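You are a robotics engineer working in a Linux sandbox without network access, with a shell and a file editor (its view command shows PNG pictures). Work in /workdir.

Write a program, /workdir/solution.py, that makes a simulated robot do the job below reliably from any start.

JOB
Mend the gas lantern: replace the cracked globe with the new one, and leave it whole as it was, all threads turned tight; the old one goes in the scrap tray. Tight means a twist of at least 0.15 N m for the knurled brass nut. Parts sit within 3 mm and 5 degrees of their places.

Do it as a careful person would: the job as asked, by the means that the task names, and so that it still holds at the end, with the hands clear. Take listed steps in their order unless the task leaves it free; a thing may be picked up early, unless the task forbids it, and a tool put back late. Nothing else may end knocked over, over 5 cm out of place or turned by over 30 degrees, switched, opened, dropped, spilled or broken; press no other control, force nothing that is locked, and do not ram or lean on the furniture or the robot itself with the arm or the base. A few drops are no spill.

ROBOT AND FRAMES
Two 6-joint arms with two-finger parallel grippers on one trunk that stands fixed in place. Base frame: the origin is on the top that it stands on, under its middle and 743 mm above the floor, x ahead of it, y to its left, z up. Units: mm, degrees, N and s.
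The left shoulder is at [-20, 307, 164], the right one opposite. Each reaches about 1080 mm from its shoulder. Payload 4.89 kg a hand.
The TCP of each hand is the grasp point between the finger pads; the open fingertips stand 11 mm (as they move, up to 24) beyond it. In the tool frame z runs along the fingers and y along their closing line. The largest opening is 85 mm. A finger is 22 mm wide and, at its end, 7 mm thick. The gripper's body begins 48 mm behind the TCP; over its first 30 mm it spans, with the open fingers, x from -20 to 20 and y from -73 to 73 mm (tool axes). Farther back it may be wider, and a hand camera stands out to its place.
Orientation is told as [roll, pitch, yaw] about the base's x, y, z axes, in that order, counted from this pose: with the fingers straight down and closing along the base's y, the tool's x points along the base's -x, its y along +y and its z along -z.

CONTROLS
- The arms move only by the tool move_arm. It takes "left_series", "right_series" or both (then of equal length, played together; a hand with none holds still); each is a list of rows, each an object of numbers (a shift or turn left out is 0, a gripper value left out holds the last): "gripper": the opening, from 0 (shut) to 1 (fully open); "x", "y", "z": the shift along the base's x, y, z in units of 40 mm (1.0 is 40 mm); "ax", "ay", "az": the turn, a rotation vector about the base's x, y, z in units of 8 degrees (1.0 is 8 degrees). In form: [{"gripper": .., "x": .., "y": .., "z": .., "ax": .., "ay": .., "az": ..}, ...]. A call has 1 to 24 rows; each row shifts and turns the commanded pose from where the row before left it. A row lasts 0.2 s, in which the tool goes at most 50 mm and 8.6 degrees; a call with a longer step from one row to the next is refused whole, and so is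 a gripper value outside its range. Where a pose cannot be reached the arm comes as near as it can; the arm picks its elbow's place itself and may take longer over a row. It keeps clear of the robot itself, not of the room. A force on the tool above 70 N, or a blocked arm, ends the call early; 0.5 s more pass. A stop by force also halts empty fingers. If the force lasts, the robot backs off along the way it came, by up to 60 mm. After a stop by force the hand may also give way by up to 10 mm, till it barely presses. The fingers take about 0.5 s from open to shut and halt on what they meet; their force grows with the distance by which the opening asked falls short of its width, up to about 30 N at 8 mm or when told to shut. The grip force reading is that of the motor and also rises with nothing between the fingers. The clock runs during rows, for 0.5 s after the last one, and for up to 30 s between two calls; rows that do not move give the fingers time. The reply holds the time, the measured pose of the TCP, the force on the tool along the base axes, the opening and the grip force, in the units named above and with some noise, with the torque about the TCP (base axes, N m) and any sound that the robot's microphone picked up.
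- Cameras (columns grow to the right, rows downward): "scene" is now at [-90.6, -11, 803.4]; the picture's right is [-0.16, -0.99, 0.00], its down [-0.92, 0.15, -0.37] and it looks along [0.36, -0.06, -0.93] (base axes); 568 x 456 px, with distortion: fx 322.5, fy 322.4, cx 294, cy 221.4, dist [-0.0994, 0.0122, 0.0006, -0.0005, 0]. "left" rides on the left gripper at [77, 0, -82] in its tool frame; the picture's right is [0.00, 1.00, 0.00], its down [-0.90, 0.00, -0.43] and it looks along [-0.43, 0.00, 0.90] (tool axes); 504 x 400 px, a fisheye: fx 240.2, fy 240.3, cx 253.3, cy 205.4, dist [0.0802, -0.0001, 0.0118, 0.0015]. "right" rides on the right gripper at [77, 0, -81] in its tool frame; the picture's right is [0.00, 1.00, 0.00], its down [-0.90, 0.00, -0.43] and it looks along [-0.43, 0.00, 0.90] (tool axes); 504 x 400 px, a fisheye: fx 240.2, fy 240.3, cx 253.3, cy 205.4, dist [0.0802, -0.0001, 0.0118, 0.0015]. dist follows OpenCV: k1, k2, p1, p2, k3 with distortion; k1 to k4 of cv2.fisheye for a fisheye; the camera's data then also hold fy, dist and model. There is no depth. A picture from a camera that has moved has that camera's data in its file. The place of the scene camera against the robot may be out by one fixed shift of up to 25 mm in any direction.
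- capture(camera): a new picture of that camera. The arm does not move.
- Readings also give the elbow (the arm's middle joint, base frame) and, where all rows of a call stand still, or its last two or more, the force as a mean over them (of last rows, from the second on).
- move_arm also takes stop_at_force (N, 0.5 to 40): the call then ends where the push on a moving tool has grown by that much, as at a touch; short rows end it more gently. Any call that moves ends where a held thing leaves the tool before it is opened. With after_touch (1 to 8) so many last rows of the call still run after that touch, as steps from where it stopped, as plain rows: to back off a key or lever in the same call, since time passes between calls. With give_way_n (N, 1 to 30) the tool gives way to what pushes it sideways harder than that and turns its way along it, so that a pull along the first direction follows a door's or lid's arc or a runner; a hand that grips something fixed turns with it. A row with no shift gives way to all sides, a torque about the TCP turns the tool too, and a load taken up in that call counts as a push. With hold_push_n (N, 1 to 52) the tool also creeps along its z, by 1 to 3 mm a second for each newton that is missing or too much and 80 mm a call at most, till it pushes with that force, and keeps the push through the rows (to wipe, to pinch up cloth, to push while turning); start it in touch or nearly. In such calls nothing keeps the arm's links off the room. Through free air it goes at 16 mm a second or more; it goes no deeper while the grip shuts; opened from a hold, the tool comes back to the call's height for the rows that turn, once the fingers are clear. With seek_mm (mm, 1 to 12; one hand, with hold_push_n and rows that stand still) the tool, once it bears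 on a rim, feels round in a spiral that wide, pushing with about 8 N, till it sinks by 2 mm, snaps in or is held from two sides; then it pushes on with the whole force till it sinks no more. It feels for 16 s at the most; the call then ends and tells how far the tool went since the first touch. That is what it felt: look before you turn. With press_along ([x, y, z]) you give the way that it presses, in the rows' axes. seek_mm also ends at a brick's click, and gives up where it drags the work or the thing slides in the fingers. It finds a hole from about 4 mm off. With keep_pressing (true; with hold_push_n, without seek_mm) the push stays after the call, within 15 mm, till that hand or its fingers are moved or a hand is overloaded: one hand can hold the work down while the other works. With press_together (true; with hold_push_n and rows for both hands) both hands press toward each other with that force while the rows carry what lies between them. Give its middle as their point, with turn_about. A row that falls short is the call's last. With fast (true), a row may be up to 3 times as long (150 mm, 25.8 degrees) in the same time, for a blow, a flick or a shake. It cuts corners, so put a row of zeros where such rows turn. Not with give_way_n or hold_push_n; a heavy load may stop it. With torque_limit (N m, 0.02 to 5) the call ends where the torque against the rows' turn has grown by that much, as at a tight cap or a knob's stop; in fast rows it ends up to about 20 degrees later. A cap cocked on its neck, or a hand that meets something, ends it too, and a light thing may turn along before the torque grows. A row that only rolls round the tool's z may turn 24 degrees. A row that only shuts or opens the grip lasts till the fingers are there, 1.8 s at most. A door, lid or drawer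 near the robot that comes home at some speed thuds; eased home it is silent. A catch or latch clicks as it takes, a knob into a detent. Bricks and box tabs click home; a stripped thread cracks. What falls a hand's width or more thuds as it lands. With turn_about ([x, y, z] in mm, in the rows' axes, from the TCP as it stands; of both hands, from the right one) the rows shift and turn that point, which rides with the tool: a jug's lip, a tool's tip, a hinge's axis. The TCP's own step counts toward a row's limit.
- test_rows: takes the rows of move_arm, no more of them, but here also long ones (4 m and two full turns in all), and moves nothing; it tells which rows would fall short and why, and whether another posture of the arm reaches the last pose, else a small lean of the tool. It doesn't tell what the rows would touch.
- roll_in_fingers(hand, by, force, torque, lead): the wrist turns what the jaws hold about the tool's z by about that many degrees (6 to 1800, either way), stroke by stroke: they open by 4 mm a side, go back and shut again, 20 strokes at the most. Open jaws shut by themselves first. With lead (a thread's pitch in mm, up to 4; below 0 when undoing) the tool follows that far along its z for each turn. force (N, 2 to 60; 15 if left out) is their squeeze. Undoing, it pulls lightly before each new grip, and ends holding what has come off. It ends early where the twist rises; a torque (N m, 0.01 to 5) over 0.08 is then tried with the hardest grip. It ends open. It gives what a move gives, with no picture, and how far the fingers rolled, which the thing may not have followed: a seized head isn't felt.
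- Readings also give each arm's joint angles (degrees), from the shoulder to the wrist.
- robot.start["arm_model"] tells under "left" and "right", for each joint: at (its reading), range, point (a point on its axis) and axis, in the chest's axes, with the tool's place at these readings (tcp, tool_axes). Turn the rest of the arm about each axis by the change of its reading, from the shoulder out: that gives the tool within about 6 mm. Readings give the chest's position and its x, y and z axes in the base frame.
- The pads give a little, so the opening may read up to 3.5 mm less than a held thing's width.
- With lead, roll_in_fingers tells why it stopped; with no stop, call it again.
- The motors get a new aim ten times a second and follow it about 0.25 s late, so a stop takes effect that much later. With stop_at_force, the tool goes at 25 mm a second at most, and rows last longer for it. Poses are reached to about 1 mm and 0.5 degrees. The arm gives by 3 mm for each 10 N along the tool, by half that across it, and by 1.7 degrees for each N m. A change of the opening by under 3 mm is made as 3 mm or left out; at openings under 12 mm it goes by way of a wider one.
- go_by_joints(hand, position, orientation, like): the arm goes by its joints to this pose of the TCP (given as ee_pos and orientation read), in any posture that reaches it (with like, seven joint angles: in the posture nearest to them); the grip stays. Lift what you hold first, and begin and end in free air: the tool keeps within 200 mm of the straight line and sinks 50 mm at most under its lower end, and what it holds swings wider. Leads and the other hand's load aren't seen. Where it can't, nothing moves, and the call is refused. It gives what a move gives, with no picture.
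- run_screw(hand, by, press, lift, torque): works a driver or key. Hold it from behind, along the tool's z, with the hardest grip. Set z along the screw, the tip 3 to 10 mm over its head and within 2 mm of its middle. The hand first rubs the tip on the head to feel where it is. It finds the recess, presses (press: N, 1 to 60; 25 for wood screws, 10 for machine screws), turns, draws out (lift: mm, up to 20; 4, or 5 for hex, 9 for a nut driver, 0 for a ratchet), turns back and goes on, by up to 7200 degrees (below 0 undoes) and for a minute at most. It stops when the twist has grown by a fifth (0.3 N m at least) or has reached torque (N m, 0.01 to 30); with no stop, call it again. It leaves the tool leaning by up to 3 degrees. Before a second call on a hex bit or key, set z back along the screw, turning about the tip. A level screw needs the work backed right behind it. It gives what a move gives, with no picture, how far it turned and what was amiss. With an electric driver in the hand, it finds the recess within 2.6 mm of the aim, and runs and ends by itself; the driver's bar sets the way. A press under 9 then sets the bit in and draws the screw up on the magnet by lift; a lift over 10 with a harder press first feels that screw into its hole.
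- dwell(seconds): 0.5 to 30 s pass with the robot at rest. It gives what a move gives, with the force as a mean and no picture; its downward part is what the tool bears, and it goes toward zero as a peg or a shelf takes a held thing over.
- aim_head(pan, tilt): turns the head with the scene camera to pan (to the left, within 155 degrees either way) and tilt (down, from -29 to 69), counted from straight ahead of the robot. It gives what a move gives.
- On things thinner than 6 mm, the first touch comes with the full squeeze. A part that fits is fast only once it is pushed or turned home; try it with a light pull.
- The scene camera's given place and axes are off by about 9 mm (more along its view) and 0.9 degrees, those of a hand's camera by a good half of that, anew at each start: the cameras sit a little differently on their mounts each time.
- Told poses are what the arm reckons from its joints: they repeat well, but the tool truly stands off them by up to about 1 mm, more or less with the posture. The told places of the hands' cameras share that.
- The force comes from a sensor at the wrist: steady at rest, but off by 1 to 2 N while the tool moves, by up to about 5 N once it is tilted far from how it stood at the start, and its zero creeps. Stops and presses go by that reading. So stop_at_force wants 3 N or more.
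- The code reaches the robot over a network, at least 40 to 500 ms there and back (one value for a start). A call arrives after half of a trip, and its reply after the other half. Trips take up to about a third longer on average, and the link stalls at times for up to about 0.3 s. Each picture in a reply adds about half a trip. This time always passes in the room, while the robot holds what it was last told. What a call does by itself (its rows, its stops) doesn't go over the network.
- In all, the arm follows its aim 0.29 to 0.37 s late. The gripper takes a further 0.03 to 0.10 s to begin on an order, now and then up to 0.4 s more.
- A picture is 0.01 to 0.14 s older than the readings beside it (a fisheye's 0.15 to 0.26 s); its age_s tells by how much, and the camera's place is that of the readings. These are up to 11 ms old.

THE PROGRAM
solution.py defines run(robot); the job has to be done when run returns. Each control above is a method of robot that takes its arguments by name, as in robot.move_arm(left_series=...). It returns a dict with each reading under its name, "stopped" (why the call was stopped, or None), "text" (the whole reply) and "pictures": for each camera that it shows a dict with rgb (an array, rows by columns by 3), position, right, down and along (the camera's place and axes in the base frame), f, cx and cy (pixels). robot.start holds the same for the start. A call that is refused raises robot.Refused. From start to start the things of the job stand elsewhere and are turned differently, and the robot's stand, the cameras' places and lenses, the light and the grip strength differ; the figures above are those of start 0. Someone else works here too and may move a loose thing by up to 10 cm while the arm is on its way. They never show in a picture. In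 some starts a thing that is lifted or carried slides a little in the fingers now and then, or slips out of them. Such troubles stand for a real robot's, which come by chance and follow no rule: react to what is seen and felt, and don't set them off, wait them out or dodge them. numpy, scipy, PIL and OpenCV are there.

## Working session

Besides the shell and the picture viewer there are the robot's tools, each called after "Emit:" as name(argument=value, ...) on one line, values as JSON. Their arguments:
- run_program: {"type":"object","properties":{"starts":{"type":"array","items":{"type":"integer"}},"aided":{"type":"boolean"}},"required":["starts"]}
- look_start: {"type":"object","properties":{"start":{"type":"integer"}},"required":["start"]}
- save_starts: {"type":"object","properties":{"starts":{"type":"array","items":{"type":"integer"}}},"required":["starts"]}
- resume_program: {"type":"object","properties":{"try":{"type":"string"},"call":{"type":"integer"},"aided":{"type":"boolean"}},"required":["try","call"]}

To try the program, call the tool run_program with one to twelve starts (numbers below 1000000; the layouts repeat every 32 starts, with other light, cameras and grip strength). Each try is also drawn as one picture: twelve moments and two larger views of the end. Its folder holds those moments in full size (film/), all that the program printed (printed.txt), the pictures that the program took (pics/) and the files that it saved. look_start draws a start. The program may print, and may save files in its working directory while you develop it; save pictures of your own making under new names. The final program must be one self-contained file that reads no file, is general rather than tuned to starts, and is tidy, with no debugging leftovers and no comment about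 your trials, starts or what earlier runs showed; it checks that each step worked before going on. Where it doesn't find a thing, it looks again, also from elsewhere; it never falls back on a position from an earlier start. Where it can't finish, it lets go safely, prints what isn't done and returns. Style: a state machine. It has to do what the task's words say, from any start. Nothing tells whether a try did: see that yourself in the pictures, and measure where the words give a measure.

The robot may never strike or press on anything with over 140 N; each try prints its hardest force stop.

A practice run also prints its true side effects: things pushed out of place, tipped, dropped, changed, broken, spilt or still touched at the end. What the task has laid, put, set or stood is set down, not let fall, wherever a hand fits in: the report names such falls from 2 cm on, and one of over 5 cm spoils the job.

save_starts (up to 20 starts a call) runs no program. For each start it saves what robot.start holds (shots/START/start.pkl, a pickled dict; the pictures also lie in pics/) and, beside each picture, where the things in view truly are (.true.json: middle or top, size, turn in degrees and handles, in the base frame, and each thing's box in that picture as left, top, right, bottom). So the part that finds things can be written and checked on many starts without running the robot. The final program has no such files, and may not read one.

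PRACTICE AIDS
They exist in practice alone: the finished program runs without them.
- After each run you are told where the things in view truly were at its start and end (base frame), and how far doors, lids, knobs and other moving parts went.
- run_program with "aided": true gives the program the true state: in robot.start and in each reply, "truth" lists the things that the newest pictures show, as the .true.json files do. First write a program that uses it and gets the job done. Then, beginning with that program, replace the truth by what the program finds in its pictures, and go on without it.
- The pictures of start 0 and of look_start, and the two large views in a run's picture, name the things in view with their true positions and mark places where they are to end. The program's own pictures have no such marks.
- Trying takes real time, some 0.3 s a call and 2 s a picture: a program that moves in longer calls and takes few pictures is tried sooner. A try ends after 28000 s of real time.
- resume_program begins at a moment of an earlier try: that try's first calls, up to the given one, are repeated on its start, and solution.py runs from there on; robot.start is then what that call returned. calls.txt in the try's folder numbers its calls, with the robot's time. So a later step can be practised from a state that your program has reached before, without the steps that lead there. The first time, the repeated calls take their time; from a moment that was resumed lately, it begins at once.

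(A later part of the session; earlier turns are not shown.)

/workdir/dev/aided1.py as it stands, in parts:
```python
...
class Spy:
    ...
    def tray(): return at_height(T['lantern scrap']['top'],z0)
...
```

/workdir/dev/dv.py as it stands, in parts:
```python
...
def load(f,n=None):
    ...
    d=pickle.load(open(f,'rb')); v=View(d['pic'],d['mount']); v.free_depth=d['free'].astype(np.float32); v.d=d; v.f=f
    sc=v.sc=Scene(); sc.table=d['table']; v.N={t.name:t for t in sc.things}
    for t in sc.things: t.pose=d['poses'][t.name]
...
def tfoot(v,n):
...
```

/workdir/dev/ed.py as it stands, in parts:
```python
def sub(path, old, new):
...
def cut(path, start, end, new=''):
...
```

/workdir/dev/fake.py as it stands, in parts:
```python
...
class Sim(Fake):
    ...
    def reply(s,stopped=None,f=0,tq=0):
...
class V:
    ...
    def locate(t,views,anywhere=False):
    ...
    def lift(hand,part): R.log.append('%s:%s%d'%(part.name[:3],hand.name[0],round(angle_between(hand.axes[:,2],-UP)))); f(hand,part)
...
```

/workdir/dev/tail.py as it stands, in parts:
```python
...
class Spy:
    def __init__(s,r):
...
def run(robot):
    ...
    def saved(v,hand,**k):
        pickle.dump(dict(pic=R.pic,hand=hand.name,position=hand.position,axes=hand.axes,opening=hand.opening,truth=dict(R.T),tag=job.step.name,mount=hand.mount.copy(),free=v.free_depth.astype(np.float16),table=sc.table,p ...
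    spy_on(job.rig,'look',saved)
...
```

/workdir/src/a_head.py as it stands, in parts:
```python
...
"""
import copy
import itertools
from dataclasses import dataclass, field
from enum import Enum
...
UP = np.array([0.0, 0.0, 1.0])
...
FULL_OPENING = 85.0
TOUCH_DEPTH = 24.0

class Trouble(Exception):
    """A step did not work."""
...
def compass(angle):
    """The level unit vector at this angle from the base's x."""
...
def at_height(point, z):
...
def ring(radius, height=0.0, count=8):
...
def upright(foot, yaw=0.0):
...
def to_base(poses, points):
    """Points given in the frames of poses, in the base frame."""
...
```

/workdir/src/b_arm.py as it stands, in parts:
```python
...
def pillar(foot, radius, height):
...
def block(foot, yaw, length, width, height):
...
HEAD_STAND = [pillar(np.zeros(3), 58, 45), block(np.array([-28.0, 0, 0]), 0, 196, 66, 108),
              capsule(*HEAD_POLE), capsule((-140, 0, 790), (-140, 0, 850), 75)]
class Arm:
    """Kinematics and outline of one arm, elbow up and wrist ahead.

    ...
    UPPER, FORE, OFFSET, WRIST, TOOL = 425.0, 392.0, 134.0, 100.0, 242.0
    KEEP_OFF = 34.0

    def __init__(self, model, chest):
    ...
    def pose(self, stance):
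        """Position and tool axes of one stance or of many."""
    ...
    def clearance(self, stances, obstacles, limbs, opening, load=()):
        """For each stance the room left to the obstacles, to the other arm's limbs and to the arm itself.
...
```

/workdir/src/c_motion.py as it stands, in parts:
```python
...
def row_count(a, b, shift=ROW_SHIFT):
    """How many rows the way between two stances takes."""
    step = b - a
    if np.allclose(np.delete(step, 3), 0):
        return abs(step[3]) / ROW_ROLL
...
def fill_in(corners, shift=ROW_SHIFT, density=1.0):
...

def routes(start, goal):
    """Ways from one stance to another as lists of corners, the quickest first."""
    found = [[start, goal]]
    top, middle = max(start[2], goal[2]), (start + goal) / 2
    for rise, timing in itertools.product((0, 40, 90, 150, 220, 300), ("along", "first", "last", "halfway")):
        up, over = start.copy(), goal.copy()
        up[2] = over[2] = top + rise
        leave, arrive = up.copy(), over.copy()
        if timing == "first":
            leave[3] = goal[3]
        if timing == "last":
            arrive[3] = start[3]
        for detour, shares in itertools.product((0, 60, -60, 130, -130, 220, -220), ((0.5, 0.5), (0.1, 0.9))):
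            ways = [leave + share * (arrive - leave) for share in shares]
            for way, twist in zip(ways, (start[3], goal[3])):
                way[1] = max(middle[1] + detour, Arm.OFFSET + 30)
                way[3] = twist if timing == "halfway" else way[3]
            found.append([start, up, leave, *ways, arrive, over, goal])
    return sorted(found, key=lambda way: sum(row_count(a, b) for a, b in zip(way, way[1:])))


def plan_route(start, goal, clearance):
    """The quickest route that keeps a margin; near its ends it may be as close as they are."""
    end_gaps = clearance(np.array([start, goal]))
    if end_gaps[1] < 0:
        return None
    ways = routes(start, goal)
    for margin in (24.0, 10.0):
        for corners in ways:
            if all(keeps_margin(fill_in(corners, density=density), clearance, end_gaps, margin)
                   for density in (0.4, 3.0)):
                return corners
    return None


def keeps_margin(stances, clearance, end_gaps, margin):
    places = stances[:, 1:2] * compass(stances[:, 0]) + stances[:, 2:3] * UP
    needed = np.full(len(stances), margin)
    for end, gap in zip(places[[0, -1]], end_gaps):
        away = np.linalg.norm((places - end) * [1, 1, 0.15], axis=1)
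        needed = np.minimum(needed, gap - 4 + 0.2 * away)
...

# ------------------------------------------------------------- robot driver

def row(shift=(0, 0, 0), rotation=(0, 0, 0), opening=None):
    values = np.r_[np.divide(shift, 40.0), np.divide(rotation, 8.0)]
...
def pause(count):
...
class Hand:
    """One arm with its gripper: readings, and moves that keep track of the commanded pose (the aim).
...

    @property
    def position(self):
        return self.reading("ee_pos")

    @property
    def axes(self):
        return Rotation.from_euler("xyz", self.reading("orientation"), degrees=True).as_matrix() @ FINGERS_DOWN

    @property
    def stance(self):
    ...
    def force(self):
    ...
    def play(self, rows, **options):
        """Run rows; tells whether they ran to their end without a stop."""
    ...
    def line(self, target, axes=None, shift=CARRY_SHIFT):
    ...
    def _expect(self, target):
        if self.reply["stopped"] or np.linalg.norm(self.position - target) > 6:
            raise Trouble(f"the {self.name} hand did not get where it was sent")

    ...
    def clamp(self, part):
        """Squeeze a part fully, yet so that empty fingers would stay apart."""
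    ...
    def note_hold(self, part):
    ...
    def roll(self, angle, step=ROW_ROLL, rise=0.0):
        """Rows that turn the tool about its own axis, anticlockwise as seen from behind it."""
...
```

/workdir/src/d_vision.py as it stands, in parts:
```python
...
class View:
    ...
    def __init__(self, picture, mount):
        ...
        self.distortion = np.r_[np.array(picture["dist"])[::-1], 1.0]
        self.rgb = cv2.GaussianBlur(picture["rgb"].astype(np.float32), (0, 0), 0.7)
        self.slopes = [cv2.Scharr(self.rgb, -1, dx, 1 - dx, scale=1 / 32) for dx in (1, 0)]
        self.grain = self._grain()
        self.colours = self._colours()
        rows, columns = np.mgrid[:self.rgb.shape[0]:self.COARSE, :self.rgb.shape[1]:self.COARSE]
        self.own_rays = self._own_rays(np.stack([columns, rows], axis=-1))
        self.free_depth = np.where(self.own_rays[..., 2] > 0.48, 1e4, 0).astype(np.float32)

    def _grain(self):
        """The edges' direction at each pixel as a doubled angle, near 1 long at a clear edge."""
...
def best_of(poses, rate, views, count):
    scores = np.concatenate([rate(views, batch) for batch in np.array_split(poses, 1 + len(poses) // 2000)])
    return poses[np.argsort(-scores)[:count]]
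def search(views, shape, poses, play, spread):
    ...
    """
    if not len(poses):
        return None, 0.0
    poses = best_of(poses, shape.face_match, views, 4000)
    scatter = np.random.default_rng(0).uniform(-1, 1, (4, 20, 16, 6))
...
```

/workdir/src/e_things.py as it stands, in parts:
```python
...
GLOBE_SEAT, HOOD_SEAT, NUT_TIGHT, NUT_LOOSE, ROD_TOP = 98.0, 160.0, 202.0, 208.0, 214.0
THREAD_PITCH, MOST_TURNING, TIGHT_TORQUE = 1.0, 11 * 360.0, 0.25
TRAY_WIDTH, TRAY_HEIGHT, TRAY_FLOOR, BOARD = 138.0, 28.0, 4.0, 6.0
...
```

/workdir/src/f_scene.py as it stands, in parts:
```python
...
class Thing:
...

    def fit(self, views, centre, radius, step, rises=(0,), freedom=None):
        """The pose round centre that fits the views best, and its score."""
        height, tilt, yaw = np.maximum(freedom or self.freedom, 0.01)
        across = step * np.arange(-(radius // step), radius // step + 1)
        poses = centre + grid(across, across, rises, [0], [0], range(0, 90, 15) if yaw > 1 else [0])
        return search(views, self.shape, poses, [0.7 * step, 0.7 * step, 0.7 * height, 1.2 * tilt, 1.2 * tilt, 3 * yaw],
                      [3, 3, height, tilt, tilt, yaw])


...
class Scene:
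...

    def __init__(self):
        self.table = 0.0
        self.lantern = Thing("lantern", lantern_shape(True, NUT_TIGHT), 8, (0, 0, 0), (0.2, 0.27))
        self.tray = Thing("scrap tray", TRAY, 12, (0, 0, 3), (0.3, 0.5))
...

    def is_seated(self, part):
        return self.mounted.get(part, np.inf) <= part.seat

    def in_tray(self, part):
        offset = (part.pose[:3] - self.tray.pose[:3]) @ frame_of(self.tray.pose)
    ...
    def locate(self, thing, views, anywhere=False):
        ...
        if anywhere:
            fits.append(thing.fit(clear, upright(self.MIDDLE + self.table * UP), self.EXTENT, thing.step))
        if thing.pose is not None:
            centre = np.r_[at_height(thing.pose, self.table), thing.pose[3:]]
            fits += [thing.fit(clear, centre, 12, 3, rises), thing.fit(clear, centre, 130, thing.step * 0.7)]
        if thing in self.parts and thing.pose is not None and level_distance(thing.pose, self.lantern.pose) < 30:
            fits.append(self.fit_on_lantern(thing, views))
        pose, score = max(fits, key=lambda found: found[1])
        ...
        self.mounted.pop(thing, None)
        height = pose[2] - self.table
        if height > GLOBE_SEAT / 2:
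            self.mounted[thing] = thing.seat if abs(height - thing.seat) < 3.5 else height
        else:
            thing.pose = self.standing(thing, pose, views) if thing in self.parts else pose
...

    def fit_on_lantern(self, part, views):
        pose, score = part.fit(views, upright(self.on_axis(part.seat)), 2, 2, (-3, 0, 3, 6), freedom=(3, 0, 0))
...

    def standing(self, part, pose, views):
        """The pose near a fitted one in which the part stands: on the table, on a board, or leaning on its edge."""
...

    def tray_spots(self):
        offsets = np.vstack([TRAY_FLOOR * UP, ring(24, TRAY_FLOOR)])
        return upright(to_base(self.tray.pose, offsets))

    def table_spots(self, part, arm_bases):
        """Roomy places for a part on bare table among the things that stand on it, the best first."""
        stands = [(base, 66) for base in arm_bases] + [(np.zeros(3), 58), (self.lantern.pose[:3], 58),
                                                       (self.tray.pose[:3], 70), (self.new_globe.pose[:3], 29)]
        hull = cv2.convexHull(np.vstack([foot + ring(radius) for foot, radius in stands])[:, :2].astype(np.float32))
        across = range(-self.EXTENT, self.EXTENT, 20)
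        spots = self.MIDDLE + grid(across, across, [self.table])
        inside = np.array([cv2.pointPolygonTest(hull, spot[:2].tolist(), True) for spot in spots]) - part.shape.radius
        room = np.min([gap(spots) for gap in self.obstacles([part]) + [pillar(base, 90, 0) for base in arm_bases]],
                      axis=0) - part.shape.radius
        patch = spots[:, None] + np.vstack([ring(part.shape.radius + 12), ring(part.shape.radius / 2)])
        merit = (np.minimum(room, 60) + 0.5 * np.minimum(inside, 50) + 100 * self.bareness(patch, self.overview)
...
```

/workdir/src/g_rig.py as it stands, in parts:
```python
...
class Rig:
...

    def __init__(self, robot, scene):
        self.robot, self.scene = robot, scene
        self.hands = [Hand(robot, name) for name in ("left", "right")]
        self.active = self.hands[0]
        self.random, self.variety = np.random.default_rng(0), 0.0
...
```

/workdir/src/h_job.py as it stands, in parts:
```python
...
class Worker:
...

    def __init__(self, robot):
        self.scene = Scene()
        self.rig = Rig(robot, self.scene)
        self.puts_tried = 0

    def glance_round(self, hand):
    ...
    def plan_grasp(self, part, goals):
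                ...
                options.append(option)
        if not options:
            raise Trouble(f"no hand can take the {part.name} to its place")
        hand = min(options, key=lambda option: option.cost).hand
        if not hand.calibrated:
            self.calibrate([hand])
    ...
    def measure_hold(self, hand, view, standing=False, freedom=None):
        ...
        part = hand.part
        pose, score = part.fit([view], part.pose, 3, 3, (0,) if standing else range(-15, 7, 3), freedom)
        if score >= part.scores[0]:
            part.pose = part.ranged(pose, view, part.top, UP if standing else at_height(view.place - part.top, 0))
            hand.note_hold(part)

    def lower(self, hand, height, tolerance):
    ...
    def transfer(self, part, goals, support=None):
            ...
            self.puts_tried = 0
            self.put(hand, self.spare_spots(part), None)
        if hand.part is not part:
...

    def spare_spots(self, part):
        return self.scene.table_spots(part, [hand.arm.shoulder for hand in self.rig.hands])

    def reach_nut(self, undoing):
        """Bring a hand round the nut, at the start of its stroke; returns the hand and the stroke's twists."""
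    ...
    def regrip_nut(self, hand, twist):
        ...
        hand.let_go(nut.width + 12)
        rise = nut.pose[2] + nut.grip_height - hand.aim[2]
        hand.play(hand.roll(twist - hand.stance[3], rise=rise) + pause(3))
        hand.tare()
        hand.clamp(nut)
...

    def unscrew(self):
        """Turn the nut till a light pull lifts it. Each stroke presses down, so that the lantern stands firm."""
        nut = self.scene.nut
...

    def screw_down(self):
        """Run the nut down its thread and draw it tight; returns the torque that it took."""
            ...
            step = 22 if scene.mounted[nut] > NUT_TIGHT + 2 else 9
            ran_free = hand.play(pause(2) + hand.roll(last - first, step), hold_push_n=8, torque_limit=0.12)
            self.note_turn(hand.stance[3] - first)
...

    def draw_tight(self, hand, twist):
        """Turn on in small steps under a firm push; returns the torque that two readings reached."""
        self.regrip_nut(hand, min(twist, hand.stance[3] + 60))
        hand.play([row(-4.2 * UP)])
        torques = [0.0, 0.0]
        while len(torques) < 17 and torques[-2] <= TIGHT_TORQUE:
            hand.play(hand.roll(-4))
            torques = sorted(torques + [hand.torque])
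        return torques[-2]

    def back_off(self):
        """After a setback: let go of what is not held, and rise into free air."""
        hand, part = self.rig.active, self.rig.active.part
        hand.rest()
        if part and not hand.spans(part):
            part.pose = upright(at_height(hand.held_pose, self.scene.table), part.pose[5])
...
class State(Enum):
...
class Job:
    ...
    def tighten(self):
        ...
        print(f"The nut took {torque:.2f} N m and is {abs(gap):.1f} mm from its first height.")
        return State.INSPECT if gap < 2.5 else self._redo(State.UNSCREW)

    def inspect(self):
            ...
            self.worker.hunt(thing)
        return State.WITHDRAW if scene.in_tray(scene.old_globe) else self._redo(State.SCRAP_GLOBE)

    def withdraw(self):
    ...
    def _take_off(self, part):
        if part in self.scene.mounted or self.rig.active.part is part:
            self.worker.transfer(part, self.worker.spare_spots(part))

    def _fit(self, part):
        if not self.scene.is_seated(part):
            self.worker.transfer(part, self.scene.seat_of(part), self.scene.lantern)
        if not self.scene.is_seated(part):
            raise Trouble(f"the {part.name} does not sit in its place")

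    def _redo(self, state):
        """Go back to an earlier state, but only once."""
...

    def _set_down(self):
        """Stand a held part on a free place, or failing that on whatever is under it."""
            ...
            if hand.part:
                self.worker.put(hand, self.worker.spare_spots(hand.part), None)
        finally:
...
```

View /workdir/tmp/m1.png

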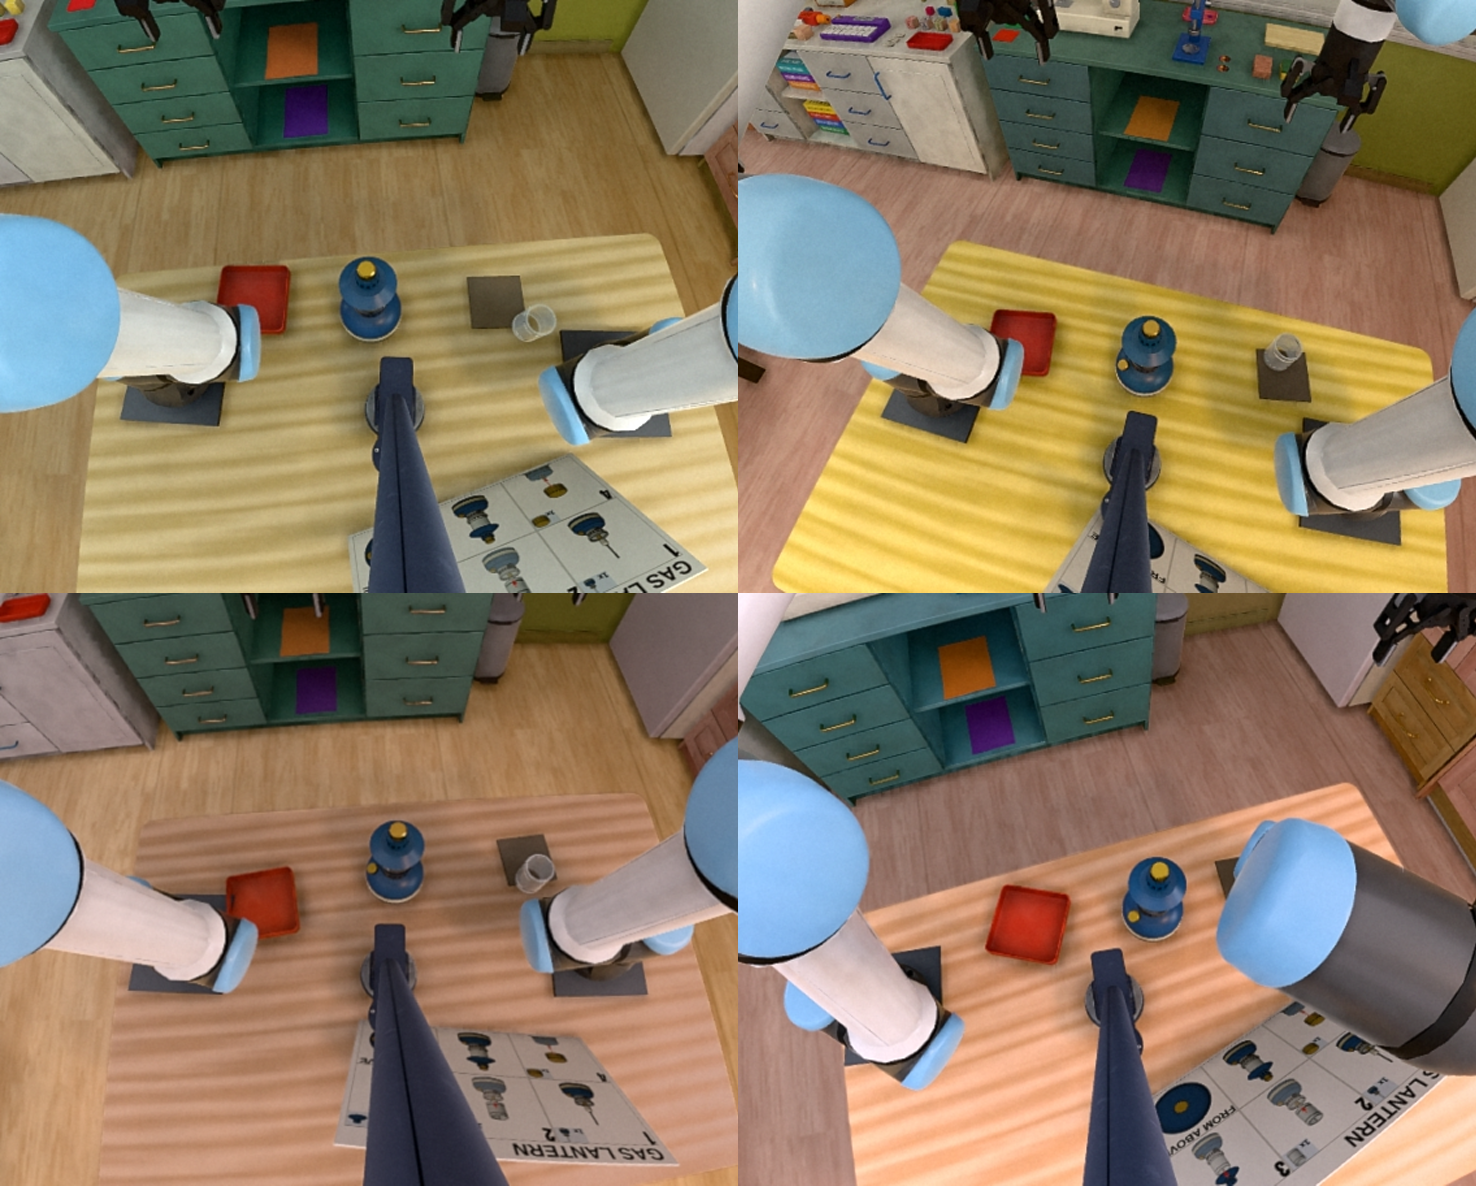

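```bash
cd /workdir; cp -r src old/src_v2; cat dev/ed.py; cat > tmp/e1.py <<'E'
import sys; sys.path.insert(0,'/workdir/dev')
from ed import *
# routes
sub('c_motion','''    top, middle = max(start[2], goal[2]), (start + goal) / 2
    for rise, timing in itertools.product((0, 40, 90, 150, 220, 300), ("along", "first", "last", "halfway")):
        up, over = start.copy(), goal.copy()
        up[2] = over[2] = top + rise
''','''    (low, high), middle = sorted([start[2], goal[2]]), (start + goal) / 2
    heights = [high + rise for rise in (-300, -200, -100, 0, 40, 90, 150, 220, 300) if high + rise >= low]
    for height, timing in itertools.product(heights, ("along", "first", "last", "halfway")):
        up, over = start.copy(), goal.copy()
        up[2] = over[2] = height
''')
sub('c_motion','''            raise Trouble(f"the {self.name} hand did not get where it was sent")''',
'''            raise Trouble(f"the {self.name} hand did not end its move ({self.reply['stopped'] or 'it fell short'})")''')
# memory
sub('d_vision','''        self.rgb = cv2.GaussianBlur(picture["rgb"].astype(np.float32), (0, 0), 0.7)
        self.slopes = [cv2.Scharr(self.rgb, -1, dx, 1 - dx, scale=1 / 32) for dx in (1, 0)]
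        self.grain''','''        self.raw = picture["rgb"]
        self.grain''')
sub('d_vision','''np.mgrid[:self.rgb.shape[0]:self.COARSE, :self.rgb.shape[1]:self.COARSE]
        self.own_rays = self._own_rays(np.stack([columns, rows], axis=-1))''','''np.mgrid[:self.raw.shape[0]:self.COARSE, :self.raw.shape[1]:self.COARSE]
        self.own_rays = self._own_rays(np.stack([columns, rows], axis=-1)).astype(np.float32)''')
sub('d_vision','''    def _grain(self):''','''    @property
    def rgb(self):
        return cv2.GaussianBlur(self.raw.astype(np.float32), (0, 0), 0.7)

    @property
    def slopes(self):
        return [cv2.Scharr(self.rgb, -1, dx, 1 - dx, scale=1 / 32) for dx in (1, 0)]

    def _grain(self):''')
sub('d_vision','len(poses) // 2000','len(poses) // 500')
# scene
sub('f_scene','''    def fit(self, views, centre, radius, step, rises=(0,), freedom=None):
        """The pose round centre that fits the views best, and its score."""''','''    def fit(self, views, centre, radius, step, rises=(0,), freedom=None, solids=()):
        """The pose round centre and outside the solids that fits the views best, and its score."""''')
sub('f_scene','''if yaw > 1 else [0])
''','''if yaw > 1 else [0])
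        for gap in solids:
            poses = poses[gap(poses[:, :3]) > 10]
''')
sub('f_scene','''    def __init__(self):
        self.table = 0.0
''','''    def __init__(self, shoulders):
        self.arm_feet = [at_height(shoulder, 0) for shoulder in shoulders]
        self.plates = [block(foot, 0, *Arm.PLATE) for foot in self.arm_feet]
        self.robot_feet = HEAD_STAND + [pillar(foot, 80, 150) for foot in self.arm_feet]
        self.table = 0.0
''')
sub('b_arm','''    KEEP_OFF = 34.0
''','''    PLATE = (210.0, 210.0, 12.0)
    KEEP_OFF = 34.0
''')
cut('f_scene','    def is_seated(self, part):','    def in_tray','')
sub('f_scene','''            fits.append(thing.fit(clear, upright(self.MIDDLE + self.table * UP), self.EXTENT, thing.step))
''','''            centre = upright(self.MIDDLE + self.table * UP)
            fits.append(thing.fit(clear, centre, self.EXTENT, thing.step, solids=self.robot_feet))
''')
sub('f_scene','''            fits += [thing.fit(clear, centre, 12, 3, rises), thing.fit(clear, centre, 130, thing.step * 0.7)]
''','''            fits += [thing.fit(clear, centre, 12, 3, rises),
                     thing.fit(clear, centre, 130, thing.step * 0.7, solids=self.robot_feet)]
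''')
sub('f_scene','''            fits.append(self.fit_on_lantern(thing, views))''','''            fits.append(thing.fit(views, *self.seat_of(thing), 2, 2, freedom=(1, 0, 0)))''')
sub('f_scene','''        height = pose[2] - self.table
        if height > GLOBE_SEAT / 2:
            self.mounted[thing] = thing.seat if abs(height - thing.seat) < 3.5 else height
''','''        if pose[2] - self.table > GLOBE_SEAT / 2:
            self.mounted[thing] = thing.seat
''')
cut('f_scene','    def fit_on_lantern','    def standing','')
cut('f_scene','    def tray_spots','        hull = cv2','''    def tray_spots(self):
        """Places for a globe in the tray, the middle first unless an arm's plate reaches under it."""
        spots = to_base(self.tray.pose, np.vstack([TRAY_FLOOR * UP, ring(24, TRAY_FLOOR)]))
        room = np.min([gap(spots) for gap in self.plates], axis=0, initial=GLOBE.radius + 5)
        return upright(spots[np.argsort(-room, kind="stable")])

    def table_spots(self, part):
        """Roomy places for a part on bare table among the things that stand on it, the best first."""
        stands = [(foot, 66) for foot in self.arm_feet] + [(np.zeros(3), 58), (self.lantern.pose[:3], 58),
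                                                           (self.tray.pose[:3], 70), (self.new_globe.pose[:3], 29)]
''')
sub('f_scene','''        room = np.min([gap(spots) for gap in self.obstacles([part]) + [pillar(base, 90, 0) for base in arm_bases]],
                      axis=0) - part.shape.radius
''','''        room = np.min([gap(spots) for gap in self.obstacles([part]) + self.plates], axis=0) - part.shape.radius
''')
# rig
sub('g_rig','''    def __init__(self, robot, scene):
        self.robot, self.scene = robot, scene
        self.hands = [Hand(robot, name) for name in ("left", "right")]
''','''    def __init__(self, robot):
        self.robot = robot
        self.hands = [Hand(robot, name) for name in ("left", "right")]
        self.scene = Scene([hand.arm.shoulder for hand in self.hands])
''')
# job
sub('h_job','''        self.scene = Scene()
        self.rig = Rig(robot, self.scene)
''','''        self.rig = Rig(robot)
        self.scene = self.rig.scene
''')
sub('h_job','''        if not options:
            raise Trouble(f"no hand can''','''        if not options:
            if part not in self.scene.mounted:
                self.scene.lose(part)
            raise Trouble(f"no hand can''')
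sub('h_job','''        pose, score = part.fit([view], part.pose, 3, 3, (0,) if standing else range(-15, 7, 3), freedom)
        if score >= part.scores[0]:
            part.pose = part.ranged(pose, view, part.top, UP if standing else at_height(view.place - part.top, 0))
            hand.note_hold(part)
''','''        pose, score = part.fit([view], part.pose, 3, 3, range(-15, 7, 3), freedom)
        if score >= part.scores[0]:
            ranged = part.ranged(pose, view, part.top, UP if standing else at_height(view.place - part.top, 0))
            part.pose = ranged if np.linalg.norm(ranged - pose) < 3.5 else pose
            hand.note_hold(part)
''')
sub('h_job','self.put(hand, self.spare_spots(part), None)','self.put(hand, self.scene.table_spots(part), None)')
cut('h_job','    def spare_spots','    def reach_nut','')
sub('h_job','self.worker.spare_spots(part)','self.scene.table_spots(part)')
sub('h_job','self.worker.spare_spots(hand.part)','self.scene.table_spots(hand.part)')
sub('h_job','''        rise = nut.pose[2] + nut.grip_height - hand.aim[2]
        hand.play(hand.roll(twist - hand.stance[3], rise=rise) + pause(3))
''','''        hand.play(hand.line(at_height(hand.aim, nut.pose[2] + nut.grip_height))
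                  + hand.roll(twist - hand.stance[3]) + pause(3))
''')
cut('h_job','    def unscrew(self):\n        """Turn','    def screw_down','''    def nut_is_free(self, hand):
        """Pull lightly at the nut, in two steps; tells whether it follows."""
        for pull in (Hand.GIVE[2] * hand.force[2] + 1.4, 1.5):
            hand.play([row(pull * UP)] + pause(3))
            if hand.force[2] < -3.2:
                return False
        return True

    def unscrew(self):
        """Turn the nut till a light pull lifts it. Where it is stiff, a firm push keeps the lantern from turning."""
        nut = self.scene.nut
        hand, first, last = self.reach_nut(undoing=True)
        stroke, stiff = last - first, True
        hand.clamp(nut)
        for _ in range(int(MOST_TURNING / stroke)):
            if self.nut_is_free(hand):
                nut.pose = upright(hand.position - nut.grip_height * UP)
                self.lift(hand, nut)
                return
            if stiff:
                self.regrip_nut(hand, first)
                hand.play(pause(4) + hand.roll(60, step=10), hold_push_n=15)
            self.regrip_nut(hand, first)
            stiff = not hand.play([row(-2 * UP)] + hand.roll(35, step=9)
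                                  + hand.roll(stroke - 35, rise=stroke / 360 * THREAD_PITCH) + pause(2),
                                  torque_limit=RUNNING_TORQUE)
            self.note_turn(hand.stance[3] - first)
        raise Trouble("the nut does not come off its thread")

''')
sub('h_job','hold_push_n=8, torque_limit=0.12)','hold_push_n=8, torque_limit=RUNNING_TORQUE)')
sub('e_things','THREAD_PITCH, MOST_TURNING, TIGHT_TORQUE = 1.0, 11 * 360.0, 0.25','THREAD_PITCH, MOST_TURNING = 1.0, 11 * 360.0\nRUNNING_TORQUE, TIGHT_TORQUE = 0.12, 0.21')
cut('h_job','    def draw_tight','    def back_off','''    def draw_tight(self, hand, twist):
        """Turn on in small steps under a firm push; returns the mean torque of the last three.

        Fingers that have crept down the nut take it anew, lest they rub on the hood.
        """
        nut, torques = self.scene.nut, [0.0] * 3
        self.regrip_nut(hand, min(twist, hand.stance[3] + 60))
        while len(torques) < 15 and np.mean(torques[-3:]) <= TIGHT_TORQUE:
            if hand.position[2] < nut.pose[2] + nut.grip_height - 3.5:
                self.regrip_nut(hand, hand.stance[3])
            hand.play([row(Hand.GIVE * (hand.force[2] - 11) * UP)] + hand.roll(-4))
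            torques.append(hand.torque)
        return np.mean(torques[-3:])

''')
cut('h_job','    def _fit(self, part):','    def _redo','''    def _fit(self, part):
        self.worker.transfer(part, self.scene.seat_of(part), self.scene.lantern)
        if part not in self.scene.mounted:
            raise Trouble(f"the {part.name} does not sit in its place")

''')
sub('h_job','''        return State.WITHDRAW if scene.in_tray(scene.old_globe) else self._redo(State.SCRAP_GLOBE)
''','''        self.scrap_globe()
        return State.WITHDRAW
''')
sub('h_job','''        return State.INSPECT if gap < 2.5 else self._redo(State.UNSCREW)
''','''        if gap < 2.5:
            return State.INSPECT
        may_redo, self.may_redo = self.may_redo, False
        return State.UNSCREW if may_redo else State.GIVE_UP
''')
cut('h_job','    def _redo','    def _set_down','')
sub('a_head','TOUCH_DEPTH = 24.0','TOUCH_DEPTH = 23.6')
E
python tmp/e1.py; sed -i 's/sc=v.sc=Scene()/sc=v.sc=Scene(d.get("shoulders",[]))/' dev/dv.py; sed -i 's/table=sc.table,poses/table=sc.table,shoulders=sc.arm_feet,poses/' dev/tail.py; ./build; python -c "import solution"; cat dev/lib.py build
```

```text
def sub(path, old, new):
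    path='/workdir/src/'+path+'.py'
    s=open(path).read(); assert s.count(old)==1, (path, old, s.count(old)); open(path,'w').write(s.replace(old,new))
def cut(path, start, end, new=''):
    path='/workdir/src/'+path+'.py'
    s=open(path).read(); i=s.index(start); j=len(s) if end is None else s.index(end,i); open(path,'w').write(s[:i]+new+s[j:]); return s[i:j]
1789 solution.py
import glob as _g
for _f in sorted(_g.glob('/workdir/src/*.py')): exec(compile(open(_f).read(),_f,'exec'))
#!/bin/bash
cd /workdir; cat src/*.py > solution.py
for x in "$@"; do cat dev/$x.py >> solution.py; done
python -c "import ast;ast.parse(open('solution.py').read())" && wc -l solution.py
```

```bash
cd /workdir/dev; python - <<'E'
from ed import *
sub('d_vision','''    if not len(poses):
        return None, 0.0
''','')
E
cat > t20.py <<'E'
from dv import *
import resource
for run in sys.argv[1:]:
    n=int(run.split('start')[1]); st=pickle.load(open(f'/workdir/shots/{n}/start.pkl','rb'))
    fs=sorted(glob.glob(f'/workdir/runs/{run}/v0[0-5]*pkl')); V=[load(f) for f in fs]
    log=[l for l in open(f'/workdir/runs/{run}/calls.log') if 'MOUNT' in l][1]
    mount=np.array(log.split('[')[1].split(']')[0].split(),float); table=float(log.split('table ')[1].split()[0])
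    h=V[-1].d['hand']; V=[v for v in V if v.d['hand']==h]
    for v in V: v.mount=mount
    sc=Scene([Arm(st['arm_model'][k],st['chest position']).shoulder for k in('left','right')]); sc.table=table
    sc.lantern.pose=upright(at_height(tfoot(V[-1],'lantern'),table)); sc.restack(); sc.fit_mount(V[-6:])
    t=time.time()
    for th in (sc.tray,sc.new_globe):
        f=th.fit; S=[]
        def g(*a,**k): r=f(*a,**k); S.append(round(r[1],2)); return r
        th.fit=g
        ok=sc.locate(th,V,anywhere=True); print(run,th.name,ok,S,ok and th.pose[:3]-tfoot(V[-1],th.name),'%.1fs'%(time.time()-t),resource.getrusage(0).ru_maxrss>>10)
E
OMP_NUM_THREADS=1 python t20.py 016_start22 016_start26 016_start30 016_start24
```

```text
016_start22 scrap tray True [np.float64(0.83)] [-0.   0.2 -0.6] 1.8s 226
016_start22 new globe True [np.float64(0.54)] [4.3 5.6 0.9] 5.6s 226
016_start26 scrap tray True [np.float64(0.75)] [-1.3  1.7 -0. ] 1.7s 284
016_start26 new globe True [np.float64(0.47)] [ 3.7  1.6 -0.1] 5.5s 284
016_start30 scrap tray True [np.float64(0.78)] [ 0.9  0.5 -0.8] 1.8s 287
016_start30 new globe True [np.float64(0.54)] [ 1.1  1.7 -0.8] 5.7s 287Traceback (most recent call last):
  File "/workdir/dev/t20.py", line 6, in <module>
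    log=[l for l in open(f'/workdir/runs/{run}/calls.log') if 'MOUNT' in l][1]
        ~~~~~~~~~~~~~~~~~~~~~~~~~~~~~~~~~~~~~~~~~~~~~~~~~~~~~~~~~~~~~~~~~~~^^^
IndexError: list index out of range
```

```bash
cd /workdir/dev; (OMP_NUM_THREADS=1 timeout 500 python fake.py - 0 1 2 3 4 5 6 7 8 9 10 11 12 13 14 15 > ../tmp/fa.txt 2>&1 &  OMP_NUM_THREADS=1 timeout 500 python fake.py - 16 20 27 22 24 26 30 31 17 18 19 21 23 25 28 29 > ../tmp/fb.txt 2>&1; wait); cat ../tmp/fa.txt ../tmp/fb.txt
```

```text
0 None 504s cpu9 yaw0 L L L L R R R R R nut:l0 R hoo:l0 R cra:l0 R new:l0 R hoo:l0 nut:l0 L
1 None 497s cpu8 yaw0 L L L L R R R R nut:l0 R hoo:l0 R R cra:l0 new:l0 hoo:l0 nut:l0 L
2 None 499s cpu7 yaw0 L L L L R R R R nut:l0 hoo:l0 R cra:l0 new:l0 hoo:l0 nut:l0 L
3 None 498s cpu9 yaw0 L L L L R R R R nut:l0 R hoo:l0 R R cra:l0 new:l0 hoo:l0 nut:l0 L
4 None 495s cpu7 yaw0 L L L L R R R R nut:l0 hoo:l0 cra:l0 new:l0 R hoo:l0 nut:l0 L
5 None 543s cpu11 yaw0 L L L L R R R R R nut:l0 hoo:l0 R L cra:r0 L R new:l0 hoo:l0 L nut:r0 R
6 None 502s cpu8 yaw0 L L L L R R R R nut:l0 hoo:l0 R cra:l0 R new:l0 hoo:l0 nut:l0 x
7 None 499s cpu8 yaw0 L L L L R R R R nut:l0 hoo:l0 R cra:l0 new:l0 hoo:l0 nut:l0 L
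8 None 505s cpu7 yaw0 L L L L R R R R R nut:l0 R hoo:l0 cra:l0 new:l0 hoo:l0 nut:l0 L
9 None 502s cpu7 yaw0 L L L L R R R R nut:l0 R hoo:l0 cra:l0 new:l15 hoo:l0 nut:l0 L
10 None 543s cpu11 yaw0 L L L L R R R R L nut:r0 L hoo:r0 cra:r0 R new:l0 hoo:r0 L R nut:l0 L L R
11 None 557s cpu87 yaw0 L L L L R R R R R nut:l0 hoo:l0 cra:l0 R x x x x x x x x x x x x x x x x x x x L new:r0 R hoo:l0 nut:r0 L R L R
12 None 496s cpu6 yaw0 L L L L R R R R nut:l0 hoo:l0 R cra:l0 new:l0 hoo:l0 nut:l0 L
13 None 505s cpu8 yaw0 L L L L R R R R nut:r0 hoo:r0 cra:r0 L new:r30 L hoo:r0 nut:r0 L x
14 None 520s cpu8 yaw0 L L L L R R R R R nut:l0 hoo:l0 R cra:l0 new:l0 hoo:l0 nut:l0 L
15 None 495s cpu7 yaw0 L L L L R R R R nut:l0 R hoo:l0 cra:l0 new:l0 hoo:l0 nut:l0 L
16 None 496s cpu7 yaw0 L L L L R R R R nut:l0 hoo:l0 R cra:l0 new:l0 hoo:l0 nut:l0 L
20 None 517s cpu7 yaw0 L L L L R R R R R nut:l0 hoo:l0 cra:l0 new:l0 hoo:l0 nut:l0 L
27 None 498s cpu8 yaw0 L L L L R R R R R nut:l0 hoo:l0 R cra:l0 new:l0 R hoo:l0 nut:l0 L
22 None 535s cpu9 yaw0 L L L L R R R R R nut:l0 hoo:l0 R L cra:r0 R new:l0 hoo:l0 nut:l0 L
24 None 540s cpu13 yaw0 L L L L R R R R nut:r0 R hoo:l0 R L cra:r0 L new:r0 R hoo:l0 L nut:r0 R
26 None 531s cpu9 yaw0 L L L L R R R R L nut:r0 hoo:r0 cra:r0 L R new:l0 hoo:r0 L nut:r0 R
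30 None 499s cpu8 yaw0 L L L L R R R R nut:l0 R hoo:l0 cra:l0 R new:l0 R hoo:l0 nut:l0 L
31 None 504s cpu7 yaw0 L L L L R R R R L nut:r0 hoo:r0 L cra:r0 new:r0 L hoo:r0 nut:r0 R
17 None 499s cpu6 yaw0 L L L L R R R R nut:l0 hoo:l0 R cra:l0 new:l0 hoo:l0 nut:l0 L
18 None 498s cpu8 yaw0 L L L L R R R R nut:l0 hoo:l0 R cra:l0 new:l0 R hoo:l0 nut:l0 L
19 None 527s cpu9 yaw0 L L L L R R R R nut:l0 R hoo:l0 R cra:l0 new:l0 hoo:l0 L nut:r0 L R L
21 None 498s cpu7 yaw0 L L L L R R R R nut:l0 hoo:l0 R cra:l0 new:l0 hoo:l0 nut:l0 L
23 None 520s cpu7 yaw0 L L L L R R R R R nut:l0 hoo:l0 cra:l0 new:l0 hoo:l0 nut:l0 L
25 None 502s cpu8 yaw0 L L L L R R R R R nut:l0 R hoo:l0 R cra:l0 new:l0 hoo:l0 nut:l0 L
28 None 495s cpu7 yaw0 L L L L R R R R nut:l0 hoo:l0 R cra:l0 new:l0 hoo:l0 nut:l0 L
29 None 495s cpu7 yaw0 L L L L R R R R nut:l0 hoo:l0 R cra:l0 new:l0 hoo:l0 nut:l0 L
```

```bash
cd /workdir/dev; (OMP_NUM_THREADS=1 timeout 570 python fake.py 1 $(seq 0 31) > ../tmp/fa.txt 2>&1 &  OMP_NUM_THREADS=1 timeout 570 python fake.py 2 $(seq 31 -1 0) > ../tmp/fb.txt 2>&1; wait); wc -l ../tmp/f[ab].txt; cat ../tmp/fa.txt ../tmp/fb.txt | grep -E "Setb|Not done|cpu[0-9][0-9][0-9]|cpu[3-9][0-9]|Error|yaw-?[1-9]" | cut -c1-380
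```

```text
   32 ../tmp/fa.txt
   32 ../tmp/fb.txt
   64 total
4 104 584s cpu45 yaw0 L L L L R R R R nut:l0 hoo:l0 cra:l0 mv-new[ 278 -374] new:l0 [Setback in trying to fit the new globe: there is no free way for the hand.] [Setback in trying to fit the new globe: there is no free way for the hand.] R new:l0 R mv-hoo[ 19 214] L hoo:r0 R mv-nut[176  19] nut:l15 L L R
11 111 587s cpu89 yaw0 L L L L R R R R R nut:l0 hoo:l0 cra:l0 R x x x x x x x x x x x x x x x x x x x L mv-new[119 261] new:r0 L R mv-hoo[ 14 197] L hoo:r0 mv-nut[  83 -224] R nut:l0 L R
15 115 418s cpu11 yaw0 L L L L R R R R nut:l0 R hoo:l0 cra:l0 mv-new[ 245 -250] new:l0 mv-hoo[-21 222] L hoo:r0 mv-nut[ 96 -12] [Setback in trying to put the nut back: no hand can take the nut to its place.] [Setback in trying to put the nut back: no hand can take the nut to its place.] R [Setback in trying to put the nut back: no hand can take the nut to its place.] [Setback i
20 120 571s cpu41 yaw0 L L L L R R R R R nut:l0 hoo:l0 cra:l0 mv-new[ 532 -254] new:l0 [Setback in trying to fit the new globe: there is no free way for the hand.] [Setback in trying to fit the new globe: there is no free way for the hand.] new:l0 mv-hoo[394 -96] hoo:l0 mv-nut[141  81] nut:l0 L
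30 130 545s cpu41 yaw0 L L L L R R R R nut:l0 R hoo:l0 cra:l0 R mv-new[ 187 -421] new:l15 [Setback in trying to fit the new globe: there is no free way for the hand.] [Setback in trying to fit the new globe: there is no free way for the hand.] new:l0 mv-hoo[226  16] hoo:l0 mv-nut[ 129 -114] nut:l15 L
27 227 549s cpu61 yaw0 L L L L R R R R R nut:l0 hoo:l0 R cra:l0 mv-new[ 268 -420] new:l0 [Setback in trying to fit the new globe: there is no free way for the hand.] [Setback in trying to fit the new globe: there is no free way for the hand.] new:l0 mv-hoo[ 235 -132] hoo:l0 mv-nut[ 142 -142] nut:l15 L
13 213 281s cpu7 yaw-60 L L L L R R R R nut:r0 hoo:r0 cra:r0 L mv-new[  69 -288] [Setback in trying to fit the new globe: no hand has room to turn over the lantern.] [Setback in trying to fit the new globe: no hand has room to turn over the lantern.] [Setback in trying to fit the new globe: no hand has room to turn over the lantern.] [Setback in trying to fit the new globe: no 
11 211 571s cpu86 yaw0 L L L L R R R R R nut:l0 hoo:l0 cra:l0 R x x x x x x x x x x x x x x x x x x x L mv-new[108 236] new:r0 L R mv-hoo[ 50 190] L hoo:r0 mv-nut[  20 -112] nut:r0 R
9 209 554s cpu39 yaw0 L L L L R R R R nut:l0 R hoo:l0 cra:l0 mv-new[ 187 -414] new:l15 [Setback in trying to fit the new globe: there is no free way for the hand.] [Setback in trying to fit the new globe: there is no free way for the hand.] new:l0 mv-hoo[-21 150] hoo:l0 mv-nut[114 -43] nut:l0 L
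8 208 405s cpu49 yaw0 L L L L R R R R R nut:l0 R hoo:l0 cra:l0 mv-new[ 136 -254] new:l0 mv-hoo[-73 159] hoo:l0 mv-nut[  30 -293] L [Setback in trying to put the nut back: there is no free way for the hand.] [Setback in trying to put the nut back: there is no free way for the hand.] [Setback in trying to put the nut back: there is no free way for the hand.] [Setback in trying to
0 200 562s cpu42 yaw0 L L L L R R R R R nut:l0 R hoo:l0 R cra:l0 R mv-new[ 243 -379] new:l0 [Setback in trying to fit the new globe: there is no free way for the hand.] [Setback in trying to fit the new globe: there is no free way for the hand.] R new:l0 mv-hoo[ 198 -213] hoo:l0 mv-nut[ -39 -198] nut:l0 L
```

```bash
cd /workdir/dev; python - <<'E'
from ed import *
cut('c_motion','def routes(start, goal):','\n\n# ------------------------------------------------------------- robot driver','''def routes(start, goal):
    """Ways from one stance to another as lists of corners, the quickest first."""
    found = [[start, goal]]
    (low, high), middle = sorted([start[2], goal[2]]), (start + goal) / 2
    heights = [high + rise for rise in (-300, -200, -100, 0, 40, 90, 150, 220, 300) if high + rise >= low]
    for height, steep, timing in itertools.product(heights, (True, False), ("along", "first", "last", "halfway")):
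        up, over = start.copy(), goal.copy()
        if steep:
            up[2] = over[2] = height
        leave, arrive = up.copy(), over.copy()
        if timing == "first":
            leave[3] = goal[3]
        if timing == "last":
            arrive[3] = start[3]
        for detour, shares in itertools.product((0, 60, -60, 130, -130, 220, -220), ((0.5, 0.5), (0.1, 0.9))):
            ways = [leave + share * (arrive - leave) for share in shares]
            for way, twist in zip(ways, (start[3], goal[3])):
                way[1:4] = max(middle[1] + detour, Arm.OFFSET + 30), height, twist if timing == "halfway" else way[3]
            found.append([start, up, leave, *ways, arrive, over, goal])
    return sorted(found, key=lambda way: sum(row_count(a, b) for a, b in zip(way, way[1:])))


def plan_route(start, goal, clearance):
    """The quickest route that keeps a margin; near its ends it may be as close as they are."""
    ends = np.array([start, goal])
    end_gaps = clearance(ends)

    def places(stances):
        return stances[:, 1:2] * compass(stances[:, 0]) + 0.15 * stances[:, 2:3] * UP

    @functools.cache
    def margin_of(a, b):
        stances = fill_in([np.array(a), np.array(b)], density=3.0)
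        gaps, away = clearance(stances), np.linalg.norm(places(stances)[:, None] - places(ends), axis=-1)
        return gaps[gaps < np.min(end_gaps - 4 + 0.2 * away, axis=1)].min(initial=np.inf)

    ways = routes(start, goal) if end_gaps[1] >= 0 else []
    for margin, corners in itertools.product((24.0, 10.0), ways):
        if all(margin_of(tuple(a), tuple(b)) >= margin for a, b in zip(corners, corners[1:])):
            return corners
    return None
''')
sub('c_motion','    if np.allclose(np.delete(step, 3), 0):','    if np.abs(step).sum() - abs(step[3]) < 1e-6:')
sub('a_head','import copy\n','import copy\nimport functools\n')
E
python --version; (OMP_NUM_THREADS=1 timeout 570 python fake.py 1 4 11 20 30 1 2 > ../tmp/fa.txt 2>&1 &  OMP_NUM_THREADS=1 timeout 570 python fake.py 2 27 9 8 0 > ../tmp/fb.txt 2>&1; wait); cat ../tmp/fa.txt ../tmp/fb.txt | cut -c1-280
```

```text
Python 3.13.15
4 104 544s cpu8 yaw0 L L L L R R R R nut:l0 hoo:l0 cra:l0 mv-new[ 278 -374] new:l0 R mv-hoo[ 19 214] L hoo:r0 R mv-nut[176  19] nut:l15 L L R
11 111 574s cpu21 yaw0 L L L L R R R R R nut:l0 hoo:l0 cra:l0 x x x x x x x x L mv-new[119 261] L new:r0 R mv-hoo[ 14 197] L hoo:r0 mv-nut[  83 -224] R nut:l0 L R
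20 120 526s cpu7 yaw0 L L L L R R R R R nut:l0 hoo:l0 cra:l0 mv-new[ 532 -254] new:l0 mv-hoo[394 -96] hoo:l0 mv-nut[141  81] nut:l0 L
30 130 510s cpu7 yaw0 L L L L R R R R nut:l0 R hoo:l0 cra:l0 mv-new[ 187 -421] new:l15 mv-hoo[226  16] hoo:l0 mv-nut[ 129 -114] nut:l15 R L
1 101 508s cpu8 yaw0 L L L L R R R R nut:l0 R hoo:l0 R R cra:l0 mv-new[ 282 -386] new:l0 mv-hoo[ 119 -142] hoo:l0 mv-nut[133 -94] nut:l15 L
2 102 507s cpu7 yaw0 L L L L R R R R nut:l0 hoo:l0 R cra:l0 mv-new[ 280 -243] new:l0 R mv-hoo[  -6 -220] hoo:l0 mv-nut[192 135] nut:l0 L
27 227 509s cpu7 yaw0 L L L L R R R R R nut:l0 hoo:l0 R cra:l0 mv-new[ 268 -420] new:l0 R mv-hoo[ 235 -132] hoo:l0 mv-nut[ 142 -142] nut:l15 L
9 209 511s cpu7 yaw0 L L L L R R R R nut:l0 R hoo:l0 cra:l0 mv-new[ 187 -414] new:l15 mv-hoo[-21 150] hoo:l0 mv-nut[114 -43] nut:l0 L
8 208 544s cpu9 yaw0 L L L L R R R R R nut:l0 R R hoo:l0 cra:l0 mv-new[ 136 -254] new:l0 mv-hoo[-73 159] hoo:l0 mv-nut[  30 -293] L nut:r30 R
0 200 509s cpu8 yaw0 L L L L R R R R R nut:l0 R hoo:l0 R cra:l0 R mv-new[ 243 -379] new:l0 mv-hoo[ 198 -213] hoo:l0 mv-nut[ -39 -198] nut:l0 L
```

```bash
cd /workdir; ./build tail; du -sh runs; df -h . | tail -1; free -m
```

```text
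1842 solution.py
1.7G	runs
/dev/vda        252G  3.2G   78G   4% /
               total        used        free      shared  buff/cache   available
Mem:            3984         366        3415          13         428        3618
Swap:              0           0           0
```

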